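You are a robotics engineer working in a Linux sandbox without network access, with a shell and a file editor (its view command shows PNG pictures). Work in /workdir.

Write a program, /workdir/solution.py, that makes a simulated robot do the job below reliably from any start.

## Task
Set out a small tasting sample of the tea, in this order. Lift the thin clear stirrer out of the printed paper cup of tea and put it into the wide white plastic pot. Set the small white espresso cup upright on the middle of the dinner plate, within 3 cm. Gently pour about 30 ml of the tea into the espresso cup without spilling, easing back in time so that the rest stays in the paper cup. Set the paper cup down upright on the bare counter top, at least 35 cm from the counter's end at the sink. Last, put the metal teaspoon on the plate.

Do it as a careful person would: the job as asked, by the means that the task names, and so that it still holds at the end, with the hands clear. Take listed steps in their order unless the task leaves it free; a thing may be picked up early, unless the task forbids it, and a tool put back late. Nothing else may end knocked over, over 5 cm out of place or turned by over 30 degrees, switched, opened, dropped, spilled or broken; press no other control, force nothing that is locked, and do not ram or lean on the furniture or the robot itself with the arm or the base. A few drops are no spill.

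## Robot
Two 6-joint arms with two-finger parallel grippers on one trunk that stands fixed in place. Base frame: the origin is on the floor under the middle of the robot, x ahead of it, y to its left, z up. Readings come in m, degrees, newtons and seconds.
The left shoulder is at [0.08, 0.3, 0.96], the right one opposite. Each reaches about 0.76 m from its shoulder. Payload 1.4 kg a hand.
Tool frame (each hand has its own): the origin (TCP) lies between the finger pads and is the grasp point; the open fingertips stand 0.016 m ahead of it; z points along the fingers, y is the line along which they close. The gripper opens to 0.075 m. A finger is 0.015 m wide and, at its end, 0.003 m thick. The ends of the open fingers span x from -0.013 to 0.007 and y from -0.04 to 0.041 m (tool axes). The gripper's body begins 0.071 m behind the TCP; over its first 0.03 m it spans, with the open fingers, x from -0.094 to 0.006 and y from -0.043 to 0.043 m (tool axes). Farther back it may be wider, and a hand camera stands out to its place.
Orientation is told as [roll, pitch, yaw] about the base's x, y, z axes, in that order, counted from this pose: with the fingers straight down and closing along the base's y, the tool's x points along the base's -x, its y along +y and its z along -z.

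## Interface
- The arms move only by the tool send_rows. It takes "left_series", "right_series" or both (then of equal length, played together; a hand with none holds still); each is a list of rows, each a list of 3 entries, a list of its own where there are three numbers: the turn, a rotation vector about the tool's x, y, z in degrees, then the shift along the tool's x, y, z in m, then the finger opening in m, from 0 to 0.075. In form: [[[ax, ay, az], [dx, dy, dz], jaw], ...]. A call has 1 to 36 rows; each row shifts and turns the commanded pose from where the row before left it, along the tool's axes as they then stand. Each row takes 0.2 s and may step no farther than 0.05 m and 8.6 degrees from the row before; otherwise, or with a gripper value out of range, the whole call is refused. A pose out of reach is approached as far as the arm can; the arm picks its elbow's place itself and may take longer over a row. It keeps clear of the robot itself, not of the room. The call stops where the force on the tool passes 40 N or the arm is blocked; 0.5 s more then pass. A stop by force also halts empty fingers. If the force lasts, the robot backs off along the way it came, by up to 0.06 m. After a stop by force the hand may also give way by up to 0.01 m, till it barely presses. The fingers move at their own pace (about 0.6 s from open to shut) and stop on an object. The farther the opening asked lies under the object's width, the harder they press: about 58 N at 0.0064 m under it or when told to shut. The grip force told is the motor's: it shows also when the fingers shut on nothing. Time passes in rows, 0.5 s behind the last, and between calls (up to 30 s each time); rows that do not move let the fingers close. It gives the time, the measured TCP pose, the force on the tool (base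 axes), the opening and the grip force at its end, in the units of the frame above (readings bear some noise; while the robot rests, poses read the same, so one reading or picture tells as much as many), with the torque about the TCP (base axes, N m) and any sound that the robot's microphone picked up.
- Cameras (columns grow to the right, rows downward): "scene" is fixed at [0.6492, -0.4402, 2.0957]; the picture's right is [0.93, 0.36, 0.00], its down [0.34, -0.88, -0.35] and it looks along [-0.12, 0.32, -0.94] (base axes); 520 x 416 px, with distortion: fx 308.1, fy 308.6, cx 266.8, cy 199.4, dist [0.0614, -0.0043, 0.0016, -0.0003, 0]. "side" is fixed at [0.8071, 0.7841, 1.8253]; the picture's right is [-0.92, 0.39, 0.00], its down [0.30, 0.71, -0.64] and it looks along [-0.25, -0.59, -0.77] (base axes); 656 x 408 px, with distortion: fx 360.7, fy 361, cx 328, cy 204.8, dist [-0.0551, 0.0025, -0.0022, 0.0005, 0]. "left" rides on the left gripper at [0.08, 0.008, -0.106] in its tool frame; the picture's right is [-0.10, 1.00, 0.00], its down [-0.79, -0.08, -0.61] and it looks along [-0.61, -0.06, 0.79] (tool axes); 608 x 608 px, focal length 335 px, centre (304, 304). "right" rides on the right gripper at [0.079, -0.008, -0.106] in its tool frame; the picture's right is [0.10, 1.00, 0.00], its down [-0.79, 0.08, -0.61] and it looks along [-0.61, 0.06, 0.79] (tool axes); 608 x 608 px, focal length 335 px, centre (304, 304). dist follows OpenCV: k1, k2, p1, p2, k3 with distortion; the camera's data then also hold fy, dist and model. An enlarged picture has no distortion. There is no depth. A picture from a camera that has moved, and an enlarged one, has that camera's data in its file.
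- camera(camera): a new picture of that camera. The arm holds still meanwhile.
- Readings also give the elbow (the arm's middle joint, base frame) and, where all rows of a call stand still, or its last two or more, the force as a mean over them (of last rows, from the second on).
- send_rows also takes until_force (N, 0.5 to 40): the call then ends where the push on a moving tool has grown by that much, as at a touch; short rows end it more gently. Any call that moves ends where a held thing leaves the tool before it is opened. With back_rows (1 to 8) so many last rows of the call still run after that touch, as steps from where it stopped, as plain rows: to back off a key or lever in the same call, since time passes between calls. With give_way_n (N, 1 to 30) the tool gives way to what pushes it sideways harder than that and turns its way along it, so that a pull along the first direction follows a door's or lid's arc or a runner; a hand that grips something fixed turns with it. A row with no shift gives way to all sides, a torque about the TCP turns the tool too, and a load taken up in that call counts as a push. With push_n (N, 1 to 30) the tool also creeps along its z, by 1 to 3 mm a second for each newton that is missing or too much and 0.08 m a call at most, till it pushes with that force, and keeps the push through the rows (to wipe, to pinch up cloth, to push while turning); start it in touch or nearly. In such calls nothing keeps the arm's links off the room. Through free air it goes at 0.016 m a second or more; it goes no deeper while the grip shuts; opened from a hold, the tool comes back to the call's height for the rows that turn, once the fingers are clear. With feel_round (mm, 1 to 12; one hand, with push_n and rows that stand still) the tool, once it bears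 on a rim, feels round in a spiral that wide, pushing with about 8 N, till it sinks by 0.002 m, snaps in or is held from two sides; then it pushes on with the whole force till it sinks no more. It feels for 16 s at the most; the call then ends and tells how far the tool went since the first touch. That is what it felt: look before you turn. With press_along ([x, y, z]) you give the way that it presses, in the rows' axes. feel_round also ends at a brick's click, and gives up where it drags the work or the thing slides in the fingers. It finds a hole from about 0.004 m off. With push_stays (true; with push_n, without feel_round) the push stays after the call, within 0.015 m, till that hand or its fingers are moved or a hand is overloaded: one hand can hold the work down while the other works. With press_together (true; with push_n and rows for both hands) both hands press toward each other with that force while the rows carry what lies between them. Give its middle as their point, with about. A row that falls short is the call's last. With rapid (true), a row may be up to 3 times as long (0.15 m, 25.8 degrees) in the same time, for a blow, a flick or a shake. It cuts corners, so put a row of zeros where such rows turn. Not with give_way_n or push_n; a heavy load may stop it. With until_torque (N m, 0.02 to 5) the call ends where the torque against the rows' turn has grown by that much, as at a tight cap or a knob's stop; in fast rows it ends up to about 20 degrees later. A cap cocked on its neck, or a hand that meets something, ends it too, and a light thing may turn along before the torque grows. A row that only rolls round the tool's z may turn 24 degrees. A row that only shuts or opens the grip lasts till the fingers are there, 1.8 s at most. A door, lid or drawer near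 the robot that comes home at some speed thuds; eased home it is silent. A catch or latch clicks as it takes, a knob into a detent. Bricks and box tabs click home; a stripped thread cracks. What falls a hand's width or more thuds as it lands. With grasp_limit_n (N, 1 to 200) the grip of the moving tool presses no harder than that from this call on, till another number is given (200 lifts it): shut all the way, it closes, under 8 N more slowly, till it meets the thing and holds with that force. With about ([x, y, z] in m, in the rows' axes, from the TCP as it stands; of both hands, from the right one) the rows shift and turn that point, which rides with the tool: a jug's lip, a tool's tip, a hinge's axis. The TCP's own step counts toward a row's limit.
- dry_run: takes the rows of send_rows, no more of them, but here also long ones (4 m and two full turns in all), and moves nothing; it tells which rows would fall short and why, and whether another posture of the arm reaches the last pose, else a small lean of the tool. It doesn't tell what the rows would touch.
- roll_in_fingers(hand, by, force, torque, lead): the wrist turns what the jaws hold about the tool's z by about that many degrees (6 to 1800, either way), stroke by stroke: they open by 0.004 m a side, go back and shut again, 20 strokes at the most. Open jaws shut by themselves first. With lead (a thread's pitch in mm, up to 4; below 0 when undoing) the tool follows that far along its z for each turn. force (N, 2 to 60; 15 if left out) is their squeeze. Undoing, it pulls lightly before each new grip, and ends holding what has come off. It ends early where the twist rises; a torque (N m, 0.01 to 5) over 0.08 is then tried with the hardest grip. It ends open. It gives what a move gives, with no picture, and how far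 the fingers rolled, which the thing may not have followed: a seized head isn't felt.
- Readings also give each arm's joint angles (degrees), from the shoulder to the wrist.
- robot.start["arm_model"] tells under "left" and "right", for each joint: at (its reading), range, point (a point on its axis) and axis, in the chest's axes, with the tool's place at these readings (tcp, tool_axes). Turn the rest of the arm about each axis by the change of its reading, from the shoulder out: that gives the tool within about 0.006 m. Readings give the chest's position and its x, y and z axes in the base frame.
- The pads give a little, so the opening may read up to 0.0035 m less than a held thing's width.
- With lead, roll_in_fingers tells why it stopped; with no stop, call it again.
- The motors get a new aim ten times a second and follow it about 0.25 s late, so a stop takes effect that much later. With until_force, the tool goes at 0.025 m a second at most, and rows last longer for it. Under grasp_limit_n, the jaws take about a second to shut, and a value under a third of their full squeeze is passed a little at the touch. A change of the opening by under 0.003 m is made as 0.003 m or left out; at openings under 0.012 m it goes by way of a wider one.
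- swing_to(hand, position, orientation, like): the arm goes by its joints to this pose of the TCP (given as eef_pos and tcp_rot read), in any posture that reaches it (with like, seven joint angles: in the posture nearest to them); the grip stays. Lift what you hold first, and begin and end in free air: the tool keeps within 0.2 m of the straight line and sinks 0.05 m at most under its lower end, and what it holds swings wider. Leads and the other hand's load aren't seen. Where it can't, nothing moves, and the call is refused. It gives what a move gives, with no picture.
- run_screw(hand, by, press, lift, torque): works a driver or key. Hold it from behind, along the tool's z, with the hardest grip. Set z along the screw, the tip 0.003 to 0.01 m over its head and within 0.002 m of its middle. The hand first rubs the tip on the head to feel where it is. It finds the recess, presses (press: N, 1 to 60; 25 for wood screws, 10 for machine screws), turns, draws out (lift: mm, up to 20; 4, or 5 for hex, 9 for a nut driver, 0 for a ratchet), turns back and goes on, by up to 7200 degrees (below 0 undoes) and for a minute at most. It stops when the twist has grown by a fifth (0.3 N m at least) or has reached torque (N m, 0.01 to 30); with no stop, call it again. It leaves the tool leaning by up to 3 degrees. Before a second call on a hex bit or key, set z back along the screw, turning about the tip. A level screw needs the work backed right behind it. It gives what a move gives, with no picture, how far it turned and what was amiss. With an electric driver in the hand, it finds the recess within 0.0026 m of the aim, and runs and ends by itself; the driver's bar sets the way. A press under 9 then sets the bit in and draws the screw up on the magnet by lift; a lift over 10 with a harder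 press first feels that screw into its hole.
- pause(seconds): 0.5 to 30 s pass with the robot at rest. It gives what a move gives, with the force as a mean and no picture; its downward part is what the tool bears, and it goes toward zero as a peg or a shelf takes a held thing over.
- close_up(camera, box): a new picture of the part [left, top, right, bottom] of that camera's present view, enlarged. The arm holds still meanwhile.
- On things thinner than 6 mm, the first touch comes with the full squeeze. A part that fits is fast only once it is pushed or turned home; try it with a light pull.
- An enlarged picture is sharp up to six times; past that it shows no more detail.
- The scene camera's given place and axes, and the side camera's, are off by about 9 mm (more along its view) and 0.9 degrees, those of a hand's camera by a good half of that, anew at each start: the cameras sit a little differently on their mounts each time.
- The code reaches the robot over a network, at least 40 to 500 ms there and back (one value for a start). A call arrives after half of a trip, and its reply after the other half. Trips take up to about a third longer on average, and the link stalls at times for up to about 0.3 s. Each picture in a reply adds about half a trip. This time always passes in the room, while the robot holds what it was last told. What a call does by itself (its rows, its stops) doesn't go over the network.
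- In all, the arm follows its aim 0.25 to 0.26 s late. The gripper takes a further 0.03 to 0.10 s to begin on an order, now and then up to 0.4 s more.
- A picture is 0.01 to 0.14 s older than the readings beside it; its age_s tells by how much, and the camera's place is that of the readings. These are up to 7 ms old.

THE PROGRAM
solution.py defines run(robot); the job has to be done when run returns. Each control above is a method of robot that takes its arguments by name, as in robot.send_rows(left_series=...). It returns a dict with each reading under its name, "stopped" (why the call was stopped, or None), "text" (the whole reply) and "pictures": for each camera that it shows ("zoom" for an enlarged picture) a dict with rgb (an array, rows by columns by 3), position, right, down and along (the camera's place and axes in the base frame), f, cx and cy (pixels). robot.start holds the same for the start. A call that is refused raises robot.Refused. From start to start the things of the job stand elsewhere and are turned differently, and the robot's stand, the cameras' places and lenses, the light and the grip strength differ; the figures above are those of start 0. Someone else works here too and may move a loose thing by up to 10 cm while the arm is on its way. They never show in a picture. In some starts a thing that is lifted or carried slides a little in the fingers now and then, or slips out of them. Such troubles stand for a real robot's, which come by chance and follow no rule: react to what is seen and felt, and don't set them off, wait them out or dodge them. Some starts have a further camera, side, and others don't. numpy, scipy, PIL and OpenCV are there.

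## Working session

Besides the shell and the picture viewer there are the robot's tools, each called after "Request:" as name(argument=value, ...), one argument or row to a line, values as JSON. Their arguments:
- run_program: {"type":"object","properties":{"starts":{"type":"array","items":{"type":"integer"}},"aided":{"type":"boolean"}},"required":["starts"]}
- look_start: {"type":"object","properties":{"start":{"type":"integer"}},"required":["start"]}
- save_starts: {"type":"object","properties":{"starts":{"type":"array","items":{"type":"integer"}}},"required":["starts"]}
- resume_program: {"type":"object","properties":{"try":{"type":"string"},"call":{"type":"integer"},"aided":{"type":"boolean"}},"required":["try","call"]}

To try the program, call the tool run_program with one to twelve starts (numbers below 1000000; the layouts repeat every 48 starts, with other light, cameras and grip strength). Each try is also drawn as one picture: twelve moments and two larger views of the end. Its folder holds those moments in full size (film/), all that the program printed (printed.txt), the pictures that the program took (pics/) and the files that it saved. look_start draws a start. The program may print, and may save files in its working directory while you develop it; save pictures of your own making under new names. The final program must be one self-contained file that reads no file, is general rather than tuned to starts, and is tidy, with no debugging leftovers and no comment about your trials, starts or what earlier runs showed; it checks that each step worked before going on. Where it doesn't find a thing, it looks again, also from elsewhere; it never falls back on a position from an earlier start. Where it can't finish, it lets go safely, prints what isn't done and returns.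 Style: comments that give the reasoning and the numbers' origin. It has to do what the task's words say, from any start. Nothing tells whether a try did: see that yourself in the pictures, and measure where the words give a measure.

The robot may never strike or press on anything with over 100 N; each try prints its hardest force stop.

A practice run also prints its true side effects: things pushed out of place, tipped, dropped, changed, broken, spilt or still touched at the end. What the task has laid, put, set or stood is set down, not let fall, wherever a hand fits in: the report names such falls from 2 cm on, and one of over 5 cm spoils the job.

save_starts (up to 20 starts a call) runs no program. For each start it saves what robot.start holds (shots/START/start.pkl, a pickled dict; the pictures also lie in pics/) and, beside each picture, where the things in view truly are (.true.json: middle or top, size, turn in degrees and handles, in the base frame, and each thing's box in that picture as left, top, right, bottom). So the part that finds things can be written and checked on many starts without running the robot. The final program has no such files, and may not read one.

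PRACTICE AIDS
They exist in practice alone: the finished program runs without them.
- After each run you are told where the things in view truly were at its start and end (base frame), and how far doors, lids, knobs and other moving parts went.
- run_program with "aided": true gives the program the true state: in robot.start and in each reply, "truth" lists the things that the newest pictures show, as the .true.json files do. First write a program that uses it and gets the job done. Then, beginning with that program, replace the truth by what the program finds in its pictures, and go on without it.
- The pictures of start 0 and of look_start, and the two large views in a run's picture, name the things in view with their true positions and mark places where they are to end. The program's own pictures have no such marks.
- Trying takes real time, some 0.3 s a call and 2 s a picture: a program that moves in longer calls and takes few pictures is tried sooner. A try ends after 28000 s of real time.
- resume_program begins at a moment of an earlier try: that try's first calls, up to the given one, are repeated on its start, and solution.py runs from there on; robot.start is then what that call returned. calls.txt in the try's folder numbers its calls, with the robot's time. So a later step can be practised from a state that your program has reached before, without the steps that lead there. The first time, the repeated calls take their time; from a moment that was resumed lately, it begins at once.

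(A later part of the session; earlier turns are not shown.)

```bash
cd /workdir && sed -n 1,620p solution.py
```

```text
"""Sets out a tasting sample of tea: stirrer into the pot, espresso cup onto the plate, 30 ml poured,
paper cup set aside, teaspoon onto the plate.

Seeing    Each thing is a small model whose edges are laid on a picture; the share of them that is
          found tells whether it is there. The scene camera makes a map of the counter from these.
Reaching  The arms' readings are degrees off, so before a hand meets a thing, its own camera lays the
          map on its picture and learns how the arm truly lies. That also shows if the thing has moved.
Planning  A grasp is chosen together with what has to follow from it, for reach and for clearance.
Pouring   The tea's level and the cup's shape give the tilt. It is poured in stages, and after each
          the other hand's camera reads how much has arrived.
Checking  The map is renewed after every attempt, and the first step that it shows undone comes next.
"""
import copy
from collections import Counter, namedtuple
from contextlib import suppress
from functools import partial

import cv2
import numpy as np
from scipy.spatial.transform import Rotation

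# ---------------------------------------------------------------------------- geometry
# Lengths are in metres, angles in degrees. A pose is a 4 x 4 matrix; most functions
# also take stacks of them, so that thousands of candidates are weighed at once.

UP = np.array([0.0, 0.0, 1.0])
COUNTER = 0.85                              # height of the counter top over the floor
FINGERS_DOWN = np.diag([-1.0, 1.0, -1.0])   # the tool's axes at roll = pitch = yaw = 0


class Trouble(Exception):
    """A step went wrong in a way that a fresh look and another attempt may mend."""


def unit(v):
    return v / np.linalg.norm(v, axis=-1, keepdims=True)


def turn(rotvec):
    """Rotation matrices from rotation vectors in radians."""
    rotvec = np.asarray(rotvec, float)
    return Rotation.from_rotvec(rotvec.reshape(-1, 3)).as_matrix().reshape(rotvec.shape + (3,))


def rotvec_of(matrix):
    return Rotation.from_matrix(matrix.reshape(-1, 3, 3)).as_rotvec().reshape(matrix.shape[:-1])


def about(axis, degrees):
    """Rotation matrices about the x (0), y (1) or z (2) axis."""
    return turn(np.radians(degrees)[..., None] * np.eye(3)[axis])


def heading(degrees):
    a = np.radians(degrees)
    return np.stack([np.cos(a), np.sin(a), 0 * a], -1)


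def bearing(v):
    return np.degrees(np.arctan2(v[..., 1], v[..., 0]))


def rigid(rotation=np.eye(3), place=np.zeros(3)):
    place = np.asarray(place, float)
    pose = np.zeros(np.broadcast_shapes(rotation.shape[:-2], place.shape[:-1]) + (4, 4))
    pose[..., :3, :3], pose[..., :3, 3], pose[..., 3, 3] = rotation, place, 1
    return pose


def shifted(pose, by):
    return rigid(pose[..., :3, :3], pose[..., :3, 3] + by)


def carry(pose, points):
    """Points (n x 3) of a pose's own frame in the frame that the pose is told in."""
    return points @ np.swapaxes(pose[..., :3, :3], -1, -2) + pose[..., None, :3, 3]


def pointing(azimuth, pitch):
    """Tool axes with the fingers `pitch` under the horizontal and closing level."""
    return about(2, azimuth) @ about(1, np.asarray(pitch) - 90.0) @ FINGERS_DOWN


def tilt_of(pose):
    return np.degrees(np.arccos(np.clip(pose[..., 2, 2], -1, 1)))


def shift_between(a, b):
    return np.linalg.norm(a[..., :3, 3] - b[..., :3, 3], axis=-1)


def turn_between(a, b):
    return np.degrees(np.linalg.norm(rotvec_of(a[:3, :3].T @ b[:3, :3])))


def combinations(*choices):
    """Every combination of the choices, as one flat array for each."""
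    return [g.ravel() for g in np.meshgrid(*[np.asarray(c, float) for c in choices], indexing="ij")]


# ---------------------------------------------------------------------------- pictures

class View:
    """A picture with its camera. `clear` is zero where the picture is not to be used."""

    def __init__(self, picture):
        self.rgb = picture["rgb"]
        self.size = np.array(self.rgb.shape[1::-1])
        self.eye = np.asarray(picture["position"], float)
        self.axes = np.array([picture["right"], picture["down"], picture["along"]], float)
        self.focal = np.array([picture["f"], picture.get("fy", picture["f"])], float)
        self.centre = np.array([picture["cx"], picture["cy"]], float) - 0.5   # to pixel indices
        self.dist = picture.get("dist")
        lab = cv2.cvtColor(self.rgb.astype(np.float32) / 255, cv2.COLOR_RGB2Lab)
        self.lab = cv2.GaussianBlur(lab, (0, 0), 0.8)
        self.clear = np.ones(self.rgb.shape[:2], np.float32)

    @property
    def pose(self):
        return rigid(self.axes.T, self.eye)

    def moved(self, pose):
        """The same picture with its camera told in another frame."""
        other = copy.copy(self)
        other.eye = pose[:3, :3] @ self.eye + pose[:3, 3]
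        other.axes = self.axes @ pose[:3, :3].T
        return other

    def project(self, points):
        c = (points - self.eye) @ self.axes.T
        xy = np.clip(c[..., :2] / np.maximum(c[..., 2:], 1e-4), -3, 3)
        if self.dist is not None:
            k1, k2, p1, p2, k3 = self.dist
            x, y = xy[..., 0], xy[..., 1]
            r2 = np.minimum(x * x + y * y, 2)
            k = 1 + r2 * (k1 + r2 * (k2 + r2 * k3))
            xy = np.stack([x * k + 2 * p1 * x * y + p2 * (r2 + 2 * x * x),
                           y * k + 2 * p2 * x * y + p1 * (r2 + 2 * y * y)], -1)
        return xy * self.focal + self.centre

    def on_level(self, px, height):
        """Where the rays through these pixels of an undistorted picture meet a level plane."""
        rays = np.insert((px - self.centre) / self.focal, 2, 1, axis=-1) @ self.axes
        return self.eye + rays * (height - self.eye[2]) / rays[..., 2:]

    def box(self, middle, zoom):
        """The part of the picture around a pixel that is to be enlarged so many times."""
        half = self.size / zoom / 2
        middle = np.clip(middle, half, self.size - half)
        return np.r_[middle - half, middle + half].round().astype(int).tolist()

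    def without(self, *hulls, rim=3):
        """The same picture with the convex hull of each point set, plus `rim` pixels, masked."""
        other = copy.copy(self)
        other.clear = self.clear.copy()
        for points in hulls:
            points = points[(points - self.eye) @ self.axes[2] > 0.01]
            if len(points) > 2:
                hull = cv2.convexHull(self.project(points).round().astype(np.int32))
                cv2.fillConvexPoly(other.clear, hull, 0)
                cv2.polylines(other.clear, [hull], True, 0, 2 * rim + 1)
        return other


def sample(image, px):
    """Bilinear values of the image at pixel places (... x n x 2); zero outside it."""
    rows = px.reshape(-1, px.shape[-2], 2).astype(np.float32)
    step = 30000   # cv2.remap takes under 32768 rows
    out = [cv2.remap(image, rows[k:k + step], None, cv2.INTER_LINEAR) for k in range(0, len(rows), step)]
    return np.concatenate(out).reshape(px.shape[:-1] + image.shape[2:])


# An outline is a pair of arrays: points, and the direction of the edge at each of them.

def join(outlines):
    return tuple(np.concatenate(part) for part in zip(*outlines))


def placed(outline, pose):
    return carry(pose, outline[0]), outline[1] @ np.swapaxes(pose[..., :3, :3], -1, -2)


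def circle(radius, height, count):
    radial = heading((np.arange(count) + 0.5) * 360 / count)
    return radius * radial + height * UP, np.cross(UP, radial)


def polyline(corners, counts):
    parts = []
    for a, b, n in zip(corners[:-1], corners[1:], counts):
        share = (np.arange(n)[:, None] + 0.5) / n
        parts.append((a + share * (b - a), unit(b - a) + 0 * share))
    return join(parts)


def band(line, half_width, eye):
    """The two edges of a thin rod along the outline `line`, as seen from `eye`."""
    points, along = line
    side = half_width * unit(np.cross(along, eye - points))
    return np.concatenate([points + side, points - side], -2), np.concatenate([along, along], -2)


def pixel_normals(view, outline):
    px = view.project(outline[0])
    along = unit(view.project(outline[0] + 1e-4 * outline[1]) - px + 1e-12)
    return px, along[..., ::-1] * [1, -1]


def doubled(v):
    """Directions as doubled angles, so that light-on-dark and dark-on-light edges agree."""
    return np.stack([v[..., 0] ** 2 - v[..., 1] ** 2, 2 * v[..., 0] * v[..., 1]], -1)


def edge_field(view, blur):
    """The edges' doubled directions. Their length saturates at about one Lab unit a pixel,
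    so a faint true edge counts like a loud one."""
    lab = cv2.GaussianBlur(view.lab, (0, 0), blur)
    slope = np.stack([cv2.Sobel(lab, -1, dx, 1 - dx, scale=blur / 8) for dx in (1, 0)], -1)
    return doubled(slope).sum(2) * (view.clear / ((slope ** 2).sum((2, 3)) + 1.0))[..., None]


def agreement(view, field, outline):
    """How well each point of the outline lies on an edge that runs its way (-1 to 1)."""
    px, normal = pixel_normals(view, outline)
    return (sample(field, px) * doubled(normal)).sum(-1)


def edge_match(view, field, outline, shifts):
    """The mean agreement of the outline when moved by each of the (small) shifts."""
    across = doubled(pixel_normals(view, outline)[1])
    scores = [(sample(field, view.project(outline[0] + part[:, None])) * across).sum(-1).mean(-1)
              for part in np.array_split(shifts, len(shifts) // 4000 + 1)]
    return np.concatenate(scores)


def nearest_edges(view, px, normal, reach):
    """Offset and weight of the likeliest edge within `reach` pixels across each outline point."""
    grid = px[:, None] + np.arange(-reach - 2, reach + 3.0)[:, None] * normal[:, None]
    side = 1.5 * normal[:, None, ::-1] * [1, -1]
    lab = sum(sample(view.lab, grid + k * side) for k in (-1, 0, 1)) / 3
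    clear = np.minimum(sample(view.clear, grid + side), sample(view.clear, grid - side)) > 0.99
    step = np.linalg.norm(lab[:, 2:] - lab[:, :-2], axis=-1) / 2 * (clear[:, 2:] & clear[:, :-2])
    before, here, after = step[:, :-2], step[:, 1:-1], step[:, 2:]
    offsets = np.arange(-reach, reach + 1.0)
    worth = (here > before) * (here >= after) * (before > 0) * (after > 0) * here ** 2 / (here ** 2 + 1)
    best = np.argmax(worth * np.exp(-(offsets / reach) ** 2), axis=1)
    i = np.arange(len(px)), best
    fine = 0.5 * (before[i] - after[i]) / np.minimum(before[i] - 2 * here[i] + after[i], -1e-6)
    seen = clear[:, reach + 2]
    return offsets[best] + np.clip(fine, -0.5, 0.5), worth[i] * seen, seen


Fit = namedtuple("Fit", "x found seen doubt")


def fit(view, outline_at, start, spread, reaches=(6, 4, 3, 2, 2)):
    """Finds the x, expected within about `spread` of zero, that lays outline_at(x) on the edges.

    Also tells how well each point found its edge (0 to 1), which points were in sight, and
    the covariance that is left, in units of the spread.
    """
    x, spread = np.array(start, float), np.asarray(spread, float)
    for reach in reaches:
        px, normal = pixel_normals(view, outline_at(x))
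        offset, weight, seen = nearest_edges(view, px, normal, reach)
        slope = np.stack([((view.project(outline_at(x + d)[0]) - px) * normal).sum(1)
                          for d in 0.01 * np.diag(spread)], 1) / 0.01
        z = np.zeros(len(x))
        for _ in range(6):
            # Neighbouring points share their errors, so each counts as a quarter of a one-pixel reading.
            w = 0.25 * weight / (1 + ((offset - slope @ z) / (0.35 * reach)) ** 2) ** 2
            doubt = np.linalg.inv((slope.T * w) @ slope + np.eye(len(x)))
            z = doubt @ ((slope.T * w) @ offset - x / spread)
        x = x + z * spread
    return Fit(x, weight * (np.abs(offset - slope @ z) < 1.5), seen, doubt)


def rough_fit(view, outline_at, spread):
    """A start for `fit`, sought over 3.5 times the spread.

    Only a few blends of the unknowns shift the outline by much. A lattice over those is tried,
    as coarse and blurred as need be, and then ever finer ones around its best points.
    """
    spread = np.asarray(spread, float)
    px, normal = pixel_normals(view, outline_at(0 * spread))
    motions = np.stack([view.project(outline_at(d)[0]) - px for d in 0.01 * np.diag(spread)]) / 0.01
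    _, sizes, blends = np.linalg.svd((motions * normal).sum(-1).T / np.sqrt(len(px)), full_matrices=False)
    few = slice(None, None, len(px) // 200 + 1)
    px, across, motions = px[few], doubled(normal[few]), np.tensordot(blends, motions[:, few], 1)
    step = 1.3   # pixels
    while np.prod(2 * (3.5 * sizes // step) + 1) > 50000:
        step *= 1.15
    best, counts = np.zeros((1, len(sizes))), 3.5 * sizes // step
    while step > 0.9:
        lattice = np.stack(combinations(*[np.arange(-n, n + 1) * step / size for n, size in zip(counts, sizes)]), 1)
        tries, field = (best[:, None] + lattice).reshape(-1, len(sizes)), edge_field(view, 0.7 * step)
        match = np.concatenate([np.tensordot(sample(field, px + np.tensordot(part, motions, 1)), across, 2)
                                for part in np.array_split(tries, len(tries) // 4000 + 1)]) / len(px)
        best = tries[np.argsort(0.003 * (tries ** 2).sum(1) - match)[:40]]
        step /= 2
        counts = (2 * sizes > step).astype(int)
    return best[0] @ blends * spread


def box_of_shifts(view, across, step, depth=0.0, depth_step=1.0):
    """Shifts on a grid in the camera's axes."""
    side = np.arange(-round(across / step), round(across / step) + 1) * step
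    deep = np.arange(-round(depth / depth_step), round(depth / depth_step) + 1) * depth_step
    return np.stack(combinations(side, side, deep), 1) @ view.axes


# ---------------------------------------------------------------------------- the things
# The shapes are taken from enlarged pictures of the things and are good to 1 mm.
# A thing's own frame has its origin under its middle, z up; `pose` is where it is believed to be.

FINGERTIP = np.array([0.007, 0.0, 0.016])   # the corner that is lowest when the fingers slant down
NEARBY = np.stack(combinations(*[np.arange(-15, 16) * 0.001] * 2, [0]), 1)   # the shifts that a close look tries


class Thing:
    name = ""
    radius = 0.0      # of the circle that it fills on the counter
    turns = (0.0,)    # the turns about z that a search has to try
    hull = None       # points whose convex hull encloses it

    # The likeness that will do, and that ends a search. Clutter can mimic nearly half of a thing's edges.
    likely, sure = 0.52, 0.6

    opening, parting = 0.075, 0.075   # between the fingers on the way in, and on the way out
    shut, squeeze = 0.0, 20           # the opening asked and the newtons allowed in the grip
    give = 0.0                        # the share by which that grip narrows it
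    widths = (-1, 1)                  # what such a grip can read; anything, if it is too thin to be felt
    approach = (0.0, 0.0)             # how far back and up from the grasp the last straight move begins
    glide = 0.0                       # how far back it hovers before it is set down, which saves reach
< truncated lines 335-338 >
...at it stands in, if anything
        self.seen = pose is not None   # whether the last look found it,
        self.view = None               # and in which close-up

    @property
    def place(self):
        return self.pose[:3, 3]

    def outline(self, eye):
        """Its edges in its own frame, as seen from `eye` in that frame."""
        raise NotImplementedError

    def edges(self, eye, pose=None):
        """Its edges in the room, as seen from `eye`."""
        pose = self.pose if pose is None else pose
        return placed(self.outline(pose[:3, :3].T @ (eye - pose[:3, 3])), pose)

    def sign(self):
        """Outlines that show from every side and all have to be there, for searching the counter."""
        return [self.outline(UP)]

    def examine(self, view, guess):
        """Its likeness near the guess in a close-up, which is the share of its edges found, and its pose there."""
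        match = edge_match(view, edge_field(view, 1.0), self.edges(view.eye, guess), NEARBY)
        near = shifted(guess, NEARBY[match.argmax()])
        points, along = self.edges(view.eye, near)
        x, found, *_ = fit(view, lambda x: (points + [*x, 0], along), [0, 0], [0.005, 0.005], (3, 2, 2))
        return found.mean(), shifted(near, [*x, 0])

    def grasps(self):
        """Tool poses that can take it, its pose in the tool's frame after each, and a cost for each."""
        raise NotImplementedError

    def landings(self, grip):
        """The grips to reckon with when it is set down from this one, and a cost for each."""
        return grip[None], 0.0

    def posts(self):
        """Upright cylinders (x, y, radius, top) that enclose it where it stands."""
        return [(x, y, 0.006, z) for x, y, z in carry(self.pose, self.hull)]


class Vessel(Thing):
    """A round vessel. `profile` lists (radius, height) from its foot to its rim, `hollow` the same inside it."""
    profile = hollow = None
    wall = 0.0   # the rim's thickness
    rings = ()   # the heights at which lines run round it, or part of the way

    def __init__(self):
        super().__init__()
        self.radius, self.height = self.profile[-1]
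        self.floor = self.hollow[0, 1]
        self.hull = np.vstack([circle(self.outside(z), z, 16)[0] for z in np.linspace(0, self.height, 9)])

    def outside(self, height):
        return np.interp(height, self.profile[:, 1], self.profile[:, 0])

    def inside(self, height):
        return np.interp(height, self.hollow[:, 1], self.hollow[:, 0])

    def holds(self, level, tilt=0.0):
        """Millilitres under a level surface that meets the wall's low side at this height."""
        z, step = np.linspace(self.floor, level, 400, retstep=True)
        r = self.inside(z)
        # Each slice is wet beyond a chord, whose distance from the axis shrinks toward the floor.
        chord = np.clip((self.inside(level) - (level - z) / np.tan(np.radians(tilt) + 1e-9)) / r, -1, 1)
        return 1e6 * step * (r * r * (np.arccos(chord) - chord * np.sqrt(1 - chord ** 2))).sum()

    def tilt_that_leaves(self, millilitres):
        tilts = np.arange(85.0, 0, -1)
        return np.interp(millilitres, [self.holds(self.height, t) for t in tilts], tilts)

    def outline(self, eye):
        steps = np.diff(self.profile, axis=0)
        normals = np.vstack([[0, -1], unit(np.c_[steps[:, 1], -steps[:, 0]]), [0, 1]])
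        parts = []
        for k, (r, z) in enumerate(self.profile):
            points, along = circle(r, z, int(r / 0.0005))   # a point every 3 mm
            out = np.cross(along, UP)
            below, above = (((n[0] * out + n[1] * UP) * (eye - points)).sum(1) > 0 for n in normals[k:k + 2])
            if k == len(steps):
                # On the near side the rim shows against the inside, so its inner edge is the clear one.
                points = points - self.wall * out * (below & above)[:, None]
                shows = below | above
            else:
                shows = below != above
                parts += self.flanks(eye, k, normals[k + 1])
            parts.append((points[shows], along[shows]))
        return join(parts)

    def flanks(self, eye, k, normal):
        """The two lines along which the view grazes the wall between rings k and k + 1."""
        (r0, z0), (r1, z1) = self.profile[k:k + 2]
        cos = (normal[0] * r0 - normal[1] * (eye[2] - z0)) / (normal[0] * np.hypot(*eye[:2]) + 1e-9)
        if abs(cos) >= 1:
            return []
        lines = [np.array([r0 * out + z0 * UP, r1 * out + z1 * UP])
                 for out in heading(bearing(eye) + np.array([1, -1]) * np.degrees(np.arccos(cos)))]
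        return [polyline(ends, [int(np.linalg.norm(np.cross(ends[1] - ends[0], unit(eye))) / 0.003) + 1])
                for ends in lines]

    def parts(self, eye):
        """Its outline with the near side of its rings, and which of the points are foot, flanks, rim and rings."""
        outline, rings = self.outline(eye), [circle(self.outside(z), z, 60) for z in self.rings]
        points, along = join([outline] + rings)
        part = np.where(np.arange(len(points)) < len(outline[0]), np.digitize(points[:, 2], [1e-4, self.height]), 3)
        shows = (part < 3) | (unit(points[:, :2]) @ unit(eye[:2]) > 0.65)
        return (points[shows], along[shows]), np.arange(4)[:, None] == part[shows]

    def sign(self):
        return [circle(self.radius, self.height, 72)]

    def shows(self, points, eye):
        """Which points in or over it an eye above sees clear of the rim."""
        over_rim = points[..., 2] - self.place[2] - self.height
        at_rim = points - (eye - points) * (over_rim / (eye - points)[..., 2])[..., None]
        out = np.linalg.norm((at_rim - self.place)[..., :2], axis=-1) - self.radius
        return (out < -self.wall - 0.0015) | ((out > 0.0015) & (over_rim > 0))

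    def landings(self, grip):
        """Once it has swung between the pads, it may have to land on an edge of its foot.
        From 12 degrees it drops flat by 5 mm; it would topple at 30."""
        lean = np.arange(-12, 13, 3.0)
        edge = self.profile[0, 0] * np.abs(np.sin(np.radians(lean)))
        return rigid(about(1, lean) @ grip[:3, :3], grip[:3, 3] - edge[:, None] * grip[:3, 2]), (lean / 5) ** 2

    def posts(self):
        return [(*self.place[:2], self.radius, self.place[2] + self.height)]


class Pot(Vessel):
    name, wall = "plastic pot", 0.0025
    profile = np.array([(0.036, 0), (0.0452, 0.0615)])
    hollow = np.array([(0.0339, 0.003), (0.0427, 0.0615)])


class PaperCup(Vessel):
    name, wall, give = "paper cup", 0.0008, 0.11
    profile = np.array([(0.0234, 0), (0.0348, 0.0884)])
    hollow = np.array([(0.0216, 0.003), (0.0326, 0.0884)])
    rings = 0.0038, 0.049, 0.0625, 0.082   # the foot's seam, both edges of the printed block, the lip
    # It is 64.5 mm wide at the pads and yields 1.6 N a millimetre, so 56 mm asks for about 12 N,
    # twice what keeps it from slipping.
    shut, widths, approach = 0.056, (0.045, 0.068), (0.065, 0.01)

    def grasps(self):
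        """From the side, with the fingers flat enough to leave the front of the rim free to pour.
        The flatter grasp is higher up, for the camera under the hand. Its x then points ahead."""
        azimuth, pitch = combinations(np.arange(0, 360, 7.5), [25, 30])
        own = rigid(pointing(0.0, pitch), [-0.006, 0, 0] + np.interp(pitch, [25, 30], [0.057, 0.052])[:, None] * UP)
        return rigid(about(2, azimuth), self.place) @ own, np.linalg.inv(own), 0.3 * (pitch < 30)


class EspressoCup(Vessel):
    """Its handle, 7 mm thick, lies along its own x and reaches 51 mm from the axis."""
    name, wall = "espresso cup", 0.0034
    profile = np.array([(0.0176, 0), (0.0278, 0.0204), (0.0308, 0.0556)])
    hollow = np.array([(0.0152, 0.0075), (0.0238, 0.0193), (0.027, 0.0556)])
    handle = polyline(np.array([[0.033, 0, 0.0455], [0.042, 0, 0.0465], [0.0475, 0, 0.039],
                                [0.0455, 0, 0.027], [0.037, 0, 0.02]]), [6, 5, 4, 3])
    widths, approach, glide = (0.052, 0.064), (0.045, 0.035), 0.015

    def grasps(self):
        """Round its body, with the handle between the fingers or well ahead of their tips."""
        azimuth, pitch = combinations(np.r_[-48:49:6, 156:205:6], [28, 32, 37, 43, 50])
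        height = np.interp(pitch, [28, 37], [0.048, 0.04])
        own = rigid(pointing(azimuth, pitch), height[:, None] * UP - 0.004 * heading(azimuth))
        near_finger = np.where(azimuth < 90, azimuth / 48, (azimuth - 180) / 24)
        return self.pose @ own, np.linalg.inv(own), 0.3 * near_finger ** 4 + 0.1 * ((pitch - 38) / 10) ** 2

    def posts(self):
        return super().posts() + [(*(self.place + out * self.pose[:3, 0])[:2], 0.005, self.place[2] + 0.05)
                                  for out in (0.036, 0.046)]


class Plate(Thing):
    name, radius, height = "dinner plate", 0.12, 0.024
    floor = 0.005   # height of its flat middle
    hull = circle(radius, 0.02, 24)[0]

    def outline(self, eye):
        """Its edge and both sides of the blue line."""
        return join([circle(0.1197, 0.0201, 120), circle(0.1113, 0.0195, 70), circle(0.1073, 0.0191, 70)])

    def surface(self, points, radius=0.0):
        """How high it stands within `radius` of these points: flat out to 72 mm, then a raised border."""
        out = np.linalg.norm((points - self.place)[..., :2], axis=-1)
        out = np.clip(self.radius, out - radius, out + radius)
        return COUNTER + np.interp(out, [0.072, 0.088, 0.12, 0.125], [self.floor, 0.017, 0.023, 0])

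    def posts(self):
        return []


class Flat(Thing):
    """A thin thing that lies along its own x."""
    radius = 0.02
    opening, parting, approach, glide = 0.034, 0.022, (0.01, 0.04), 0.01
    pinches = {}                    # the places along it where it may be taken, each with a cost
    skews = (-30, -15, 0, 15, 30)   # by how much the fingers may come askew

    def grasps(self):
        """From either end, with the fingertips down on the counter. Fingers that come askew turn it
        into line as they shut, so its grip is the same as without."""
        end, along, askew, pitch = combinations([0, 180], list(self.pinches), self.skews, [40, 45, 52, 60, 70, 80])
        pinch, axes = along[:, None] * [1, 0, 0], pointing(end, pitch)
        own = rigid(axes, -axes @ FINGERTIP - 0.003 * heading(end))
        return (self.pose @ rigid(about(2, askew), pinch) @ own, np.linalg.inv(shifted(own, pinch)),
                0.1 * ((pitch - 60) / 20) ** 2 + 0.6 * (askew / 30) ** 2 + [self.pinches[x] for x in along])


class Spoon(Flat):
    """140 mm long with its bowl toward its own x; the handle arches up to the neck."""
    name, turns, widths = "teaspoon", np.arange(0, 360, 6.0), (0.001, 0.012)
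    side = np.array([[-0.07, 0.002, 0.003], [-0.066, 0.0045, 0.003], [-0.045, 0.0045, 0.002],
                     [-0.02, 0.0037, 0.007], [0.0, 0.003, 0.011], [0.022, 0.0023, 0.013]])
    bowl = heading(np.arange(-160, 161, 20.0)) @ [[0.0225, 0, -0.002], [0, 0.0145, 0], [0, 0, 0]] + [0.0475, 0, 0.0095]
    hull = np.vstack([side, side * [1, -1, 1], bowl[::2], [[0.0475, 0, 0.0]]])
    pinches = {-0.004: 0.0, -0.02: 0.3}   # near its balance
    likely, sure = 0.38, 0.5              # it mirrors the counter, so stretches of its edge fade

    def sign(self):
        return [join([polyline(self.side * [1, y, 1], [1, 10, 12, 10, 10]) for y in (1, -1)]),
                polyline(self.bowl, [3] * 16)]

    def outline(self, eye):
        return join(self.sign())

    def examine(self, view, guess):
        """Straight edges abound, so handle and bowl are judged apart and both have to agree.
        On the plate's border it lies rolled."""
        parts, field, tries = self.sign(), edge_field(view, 1.0), []
        rolls = [0, -16, 16, -32, 32] if guess[2, 3] > COUNTER else [0]
        for angle, roll in zip(*combinations(np.arange(-8, 9, 2), rolls)):
            turned = guess @ rigid(about(2, angle) @ about(0, roll))
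            match = np.prod([np.maximum(edge_match(view, field, placed(part, turned), NEARBY), 0) for part in parts], 0)
            tries.append((np.sqrt(match.max()), shifted(turned, NEARBY[match.argmax()])))
        likeness, near = max(tries, key=lambda t: t[0])

        def pose_at(x):
            return rigid(about(2, x[2]) @ near[:3, :3], near[:3, 3] + [x[0], x[1], 0])

        best = fit(view, lambda x: placed(join(parts), pose_at(x)), np.zeros(3), [0.003, 0.003, 2], (3, 2, 2))
        pose = pose_at(best.x)
        return likeness, rigid(about(2, bearing(pose[:3, 0])), pose[:3, 3])


class Stirrer(Thing):
    """A strip 115 x 6 x 2 mm. Its origin is its foot, its z runs along it, its y lies level."""
    name, length = "stirrer", 0.115
    hull = np.linspace(0, length, 13)[:, None] * UP
    opening, parting, squeeze, approach = 0.07, 0.025, 15, (0.05, 0.03)
    from_feet = np.eye(4)[None]   # its pose as told from each end that may be its foot

    def grasps(self):
        """By its top, over the cup's mouth, about the way that it leans. Fingers that come askew
        meet over its foot and sweep its top along the rim, so that the foot does not shove the cup."""
        askew, pitch = combinations(np.arange(-45, 46, 7.5), [20, 28, 35, 45])
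        azimuth, slant = bearing(self.pose[:3, 2]) + askew, tilt_of(self.pose)
        sweep = self.length * np.sin(np.radians(slant)) * np.sin(np.radians(askew))
        excess = sweep - np.clip(sweep, -0.022, 0.022)   # the open fingers have to pass it with 13 mm to spare
        held = rigid(about(2, azimuth) @ about(1, slant), self.place - excess[:, None] * heading(azimuth + 90))
        pinch = held[:, :3, 3] + (self.length - 0.003) * held[:, :3, 2] - 0.004 * heading(azimuth)
        tools = rigid(pointing(azimuth, pitch), pinch)
        return tools, np.linalg.inv(tools) @ held, 0.8 * (askew / 45) ** 2 + 0.2 * ((pitch - 35) / 15) ** 2


class FallenStirrer(Flat):
    """The stirrer as it lies on the counter, if it has slipped out of the fingers."""
    name, squeeze = Stirrer.name, Stirrer.squeeze
    hull = (Stirrer.hull - Stirrer.length / 2 * UP) @ about(1, -90) + 0.001 * UP
    from_feet = rigid(about(1, -90) @ about(2, [0, 180]), Stirrer.length / 2 * UP)
    pinches = {-0.048: 0.0, -0.03: 0.3, 0.03: 0.3, 0.048: 0.0}
    skews, opening = np.arange(-45, 46, 15), 0.04   # it may lie crosswise where the hand can only point outward
    likely = 0.2   # it is faint, and if it stands on its side, only one of its edges fits

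    def outline(self, eye):
        return join([polyline(self.hull[[0, -1]] + [0, y, 0], [40]) for y in (0.003, -0.003)])


# ---------------------------------------------------------------------------- the arms
# Link sizes are those of robot.start["arm_model"], reduced to a closed form: a turntable, three
# parallel hinges and a wrist whose last two axes meet.
```

```bash
cd /workdir && cp solution.py final_053.py && rm -rf src_bak_053 && cp -r src src_bak_053 && python - <<'E'
import random
random.seed(53)
lay=[l for l in range(48) if l not in (2,46)]
random.shuffle(lay)
s=[48*random.randrange(20,2000)+l for l in lay]
for k in range(0,46,12): print(s[k:k+12],[x%48 for x in s[k:k+12]])
E
```

```text
[23696, 90669, 34779, 59136, 95110, 83418, 23394, 88777, 15082, 8762, 4121, 74944] [32, 45, 27, 0, 22, 42, 18, 25, 10, 26, 41, 16]
[67027, 10357, 81635, 92132, 6039, 76909, 47973, 91188, 39931, 54845, 33215, 26213] [19, 37, 35, 20, 39, 13, 21, 36, 43, 29, 47, 5]
[24076, 6439, 38751, 41912, 14844, 81638, 91542, 19204, 20513, 53577, 33335, 63947] [28, 7, 15, 8, 12, 38, 6, 4, 17, 9, 23, 11]
[36867, 65569, 19772, 47592, 22786, 52399, 48177, 93006, 35486, 18040] [3, 1, 44, 24, 34, 31, 33, 30, 14, 40]
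```

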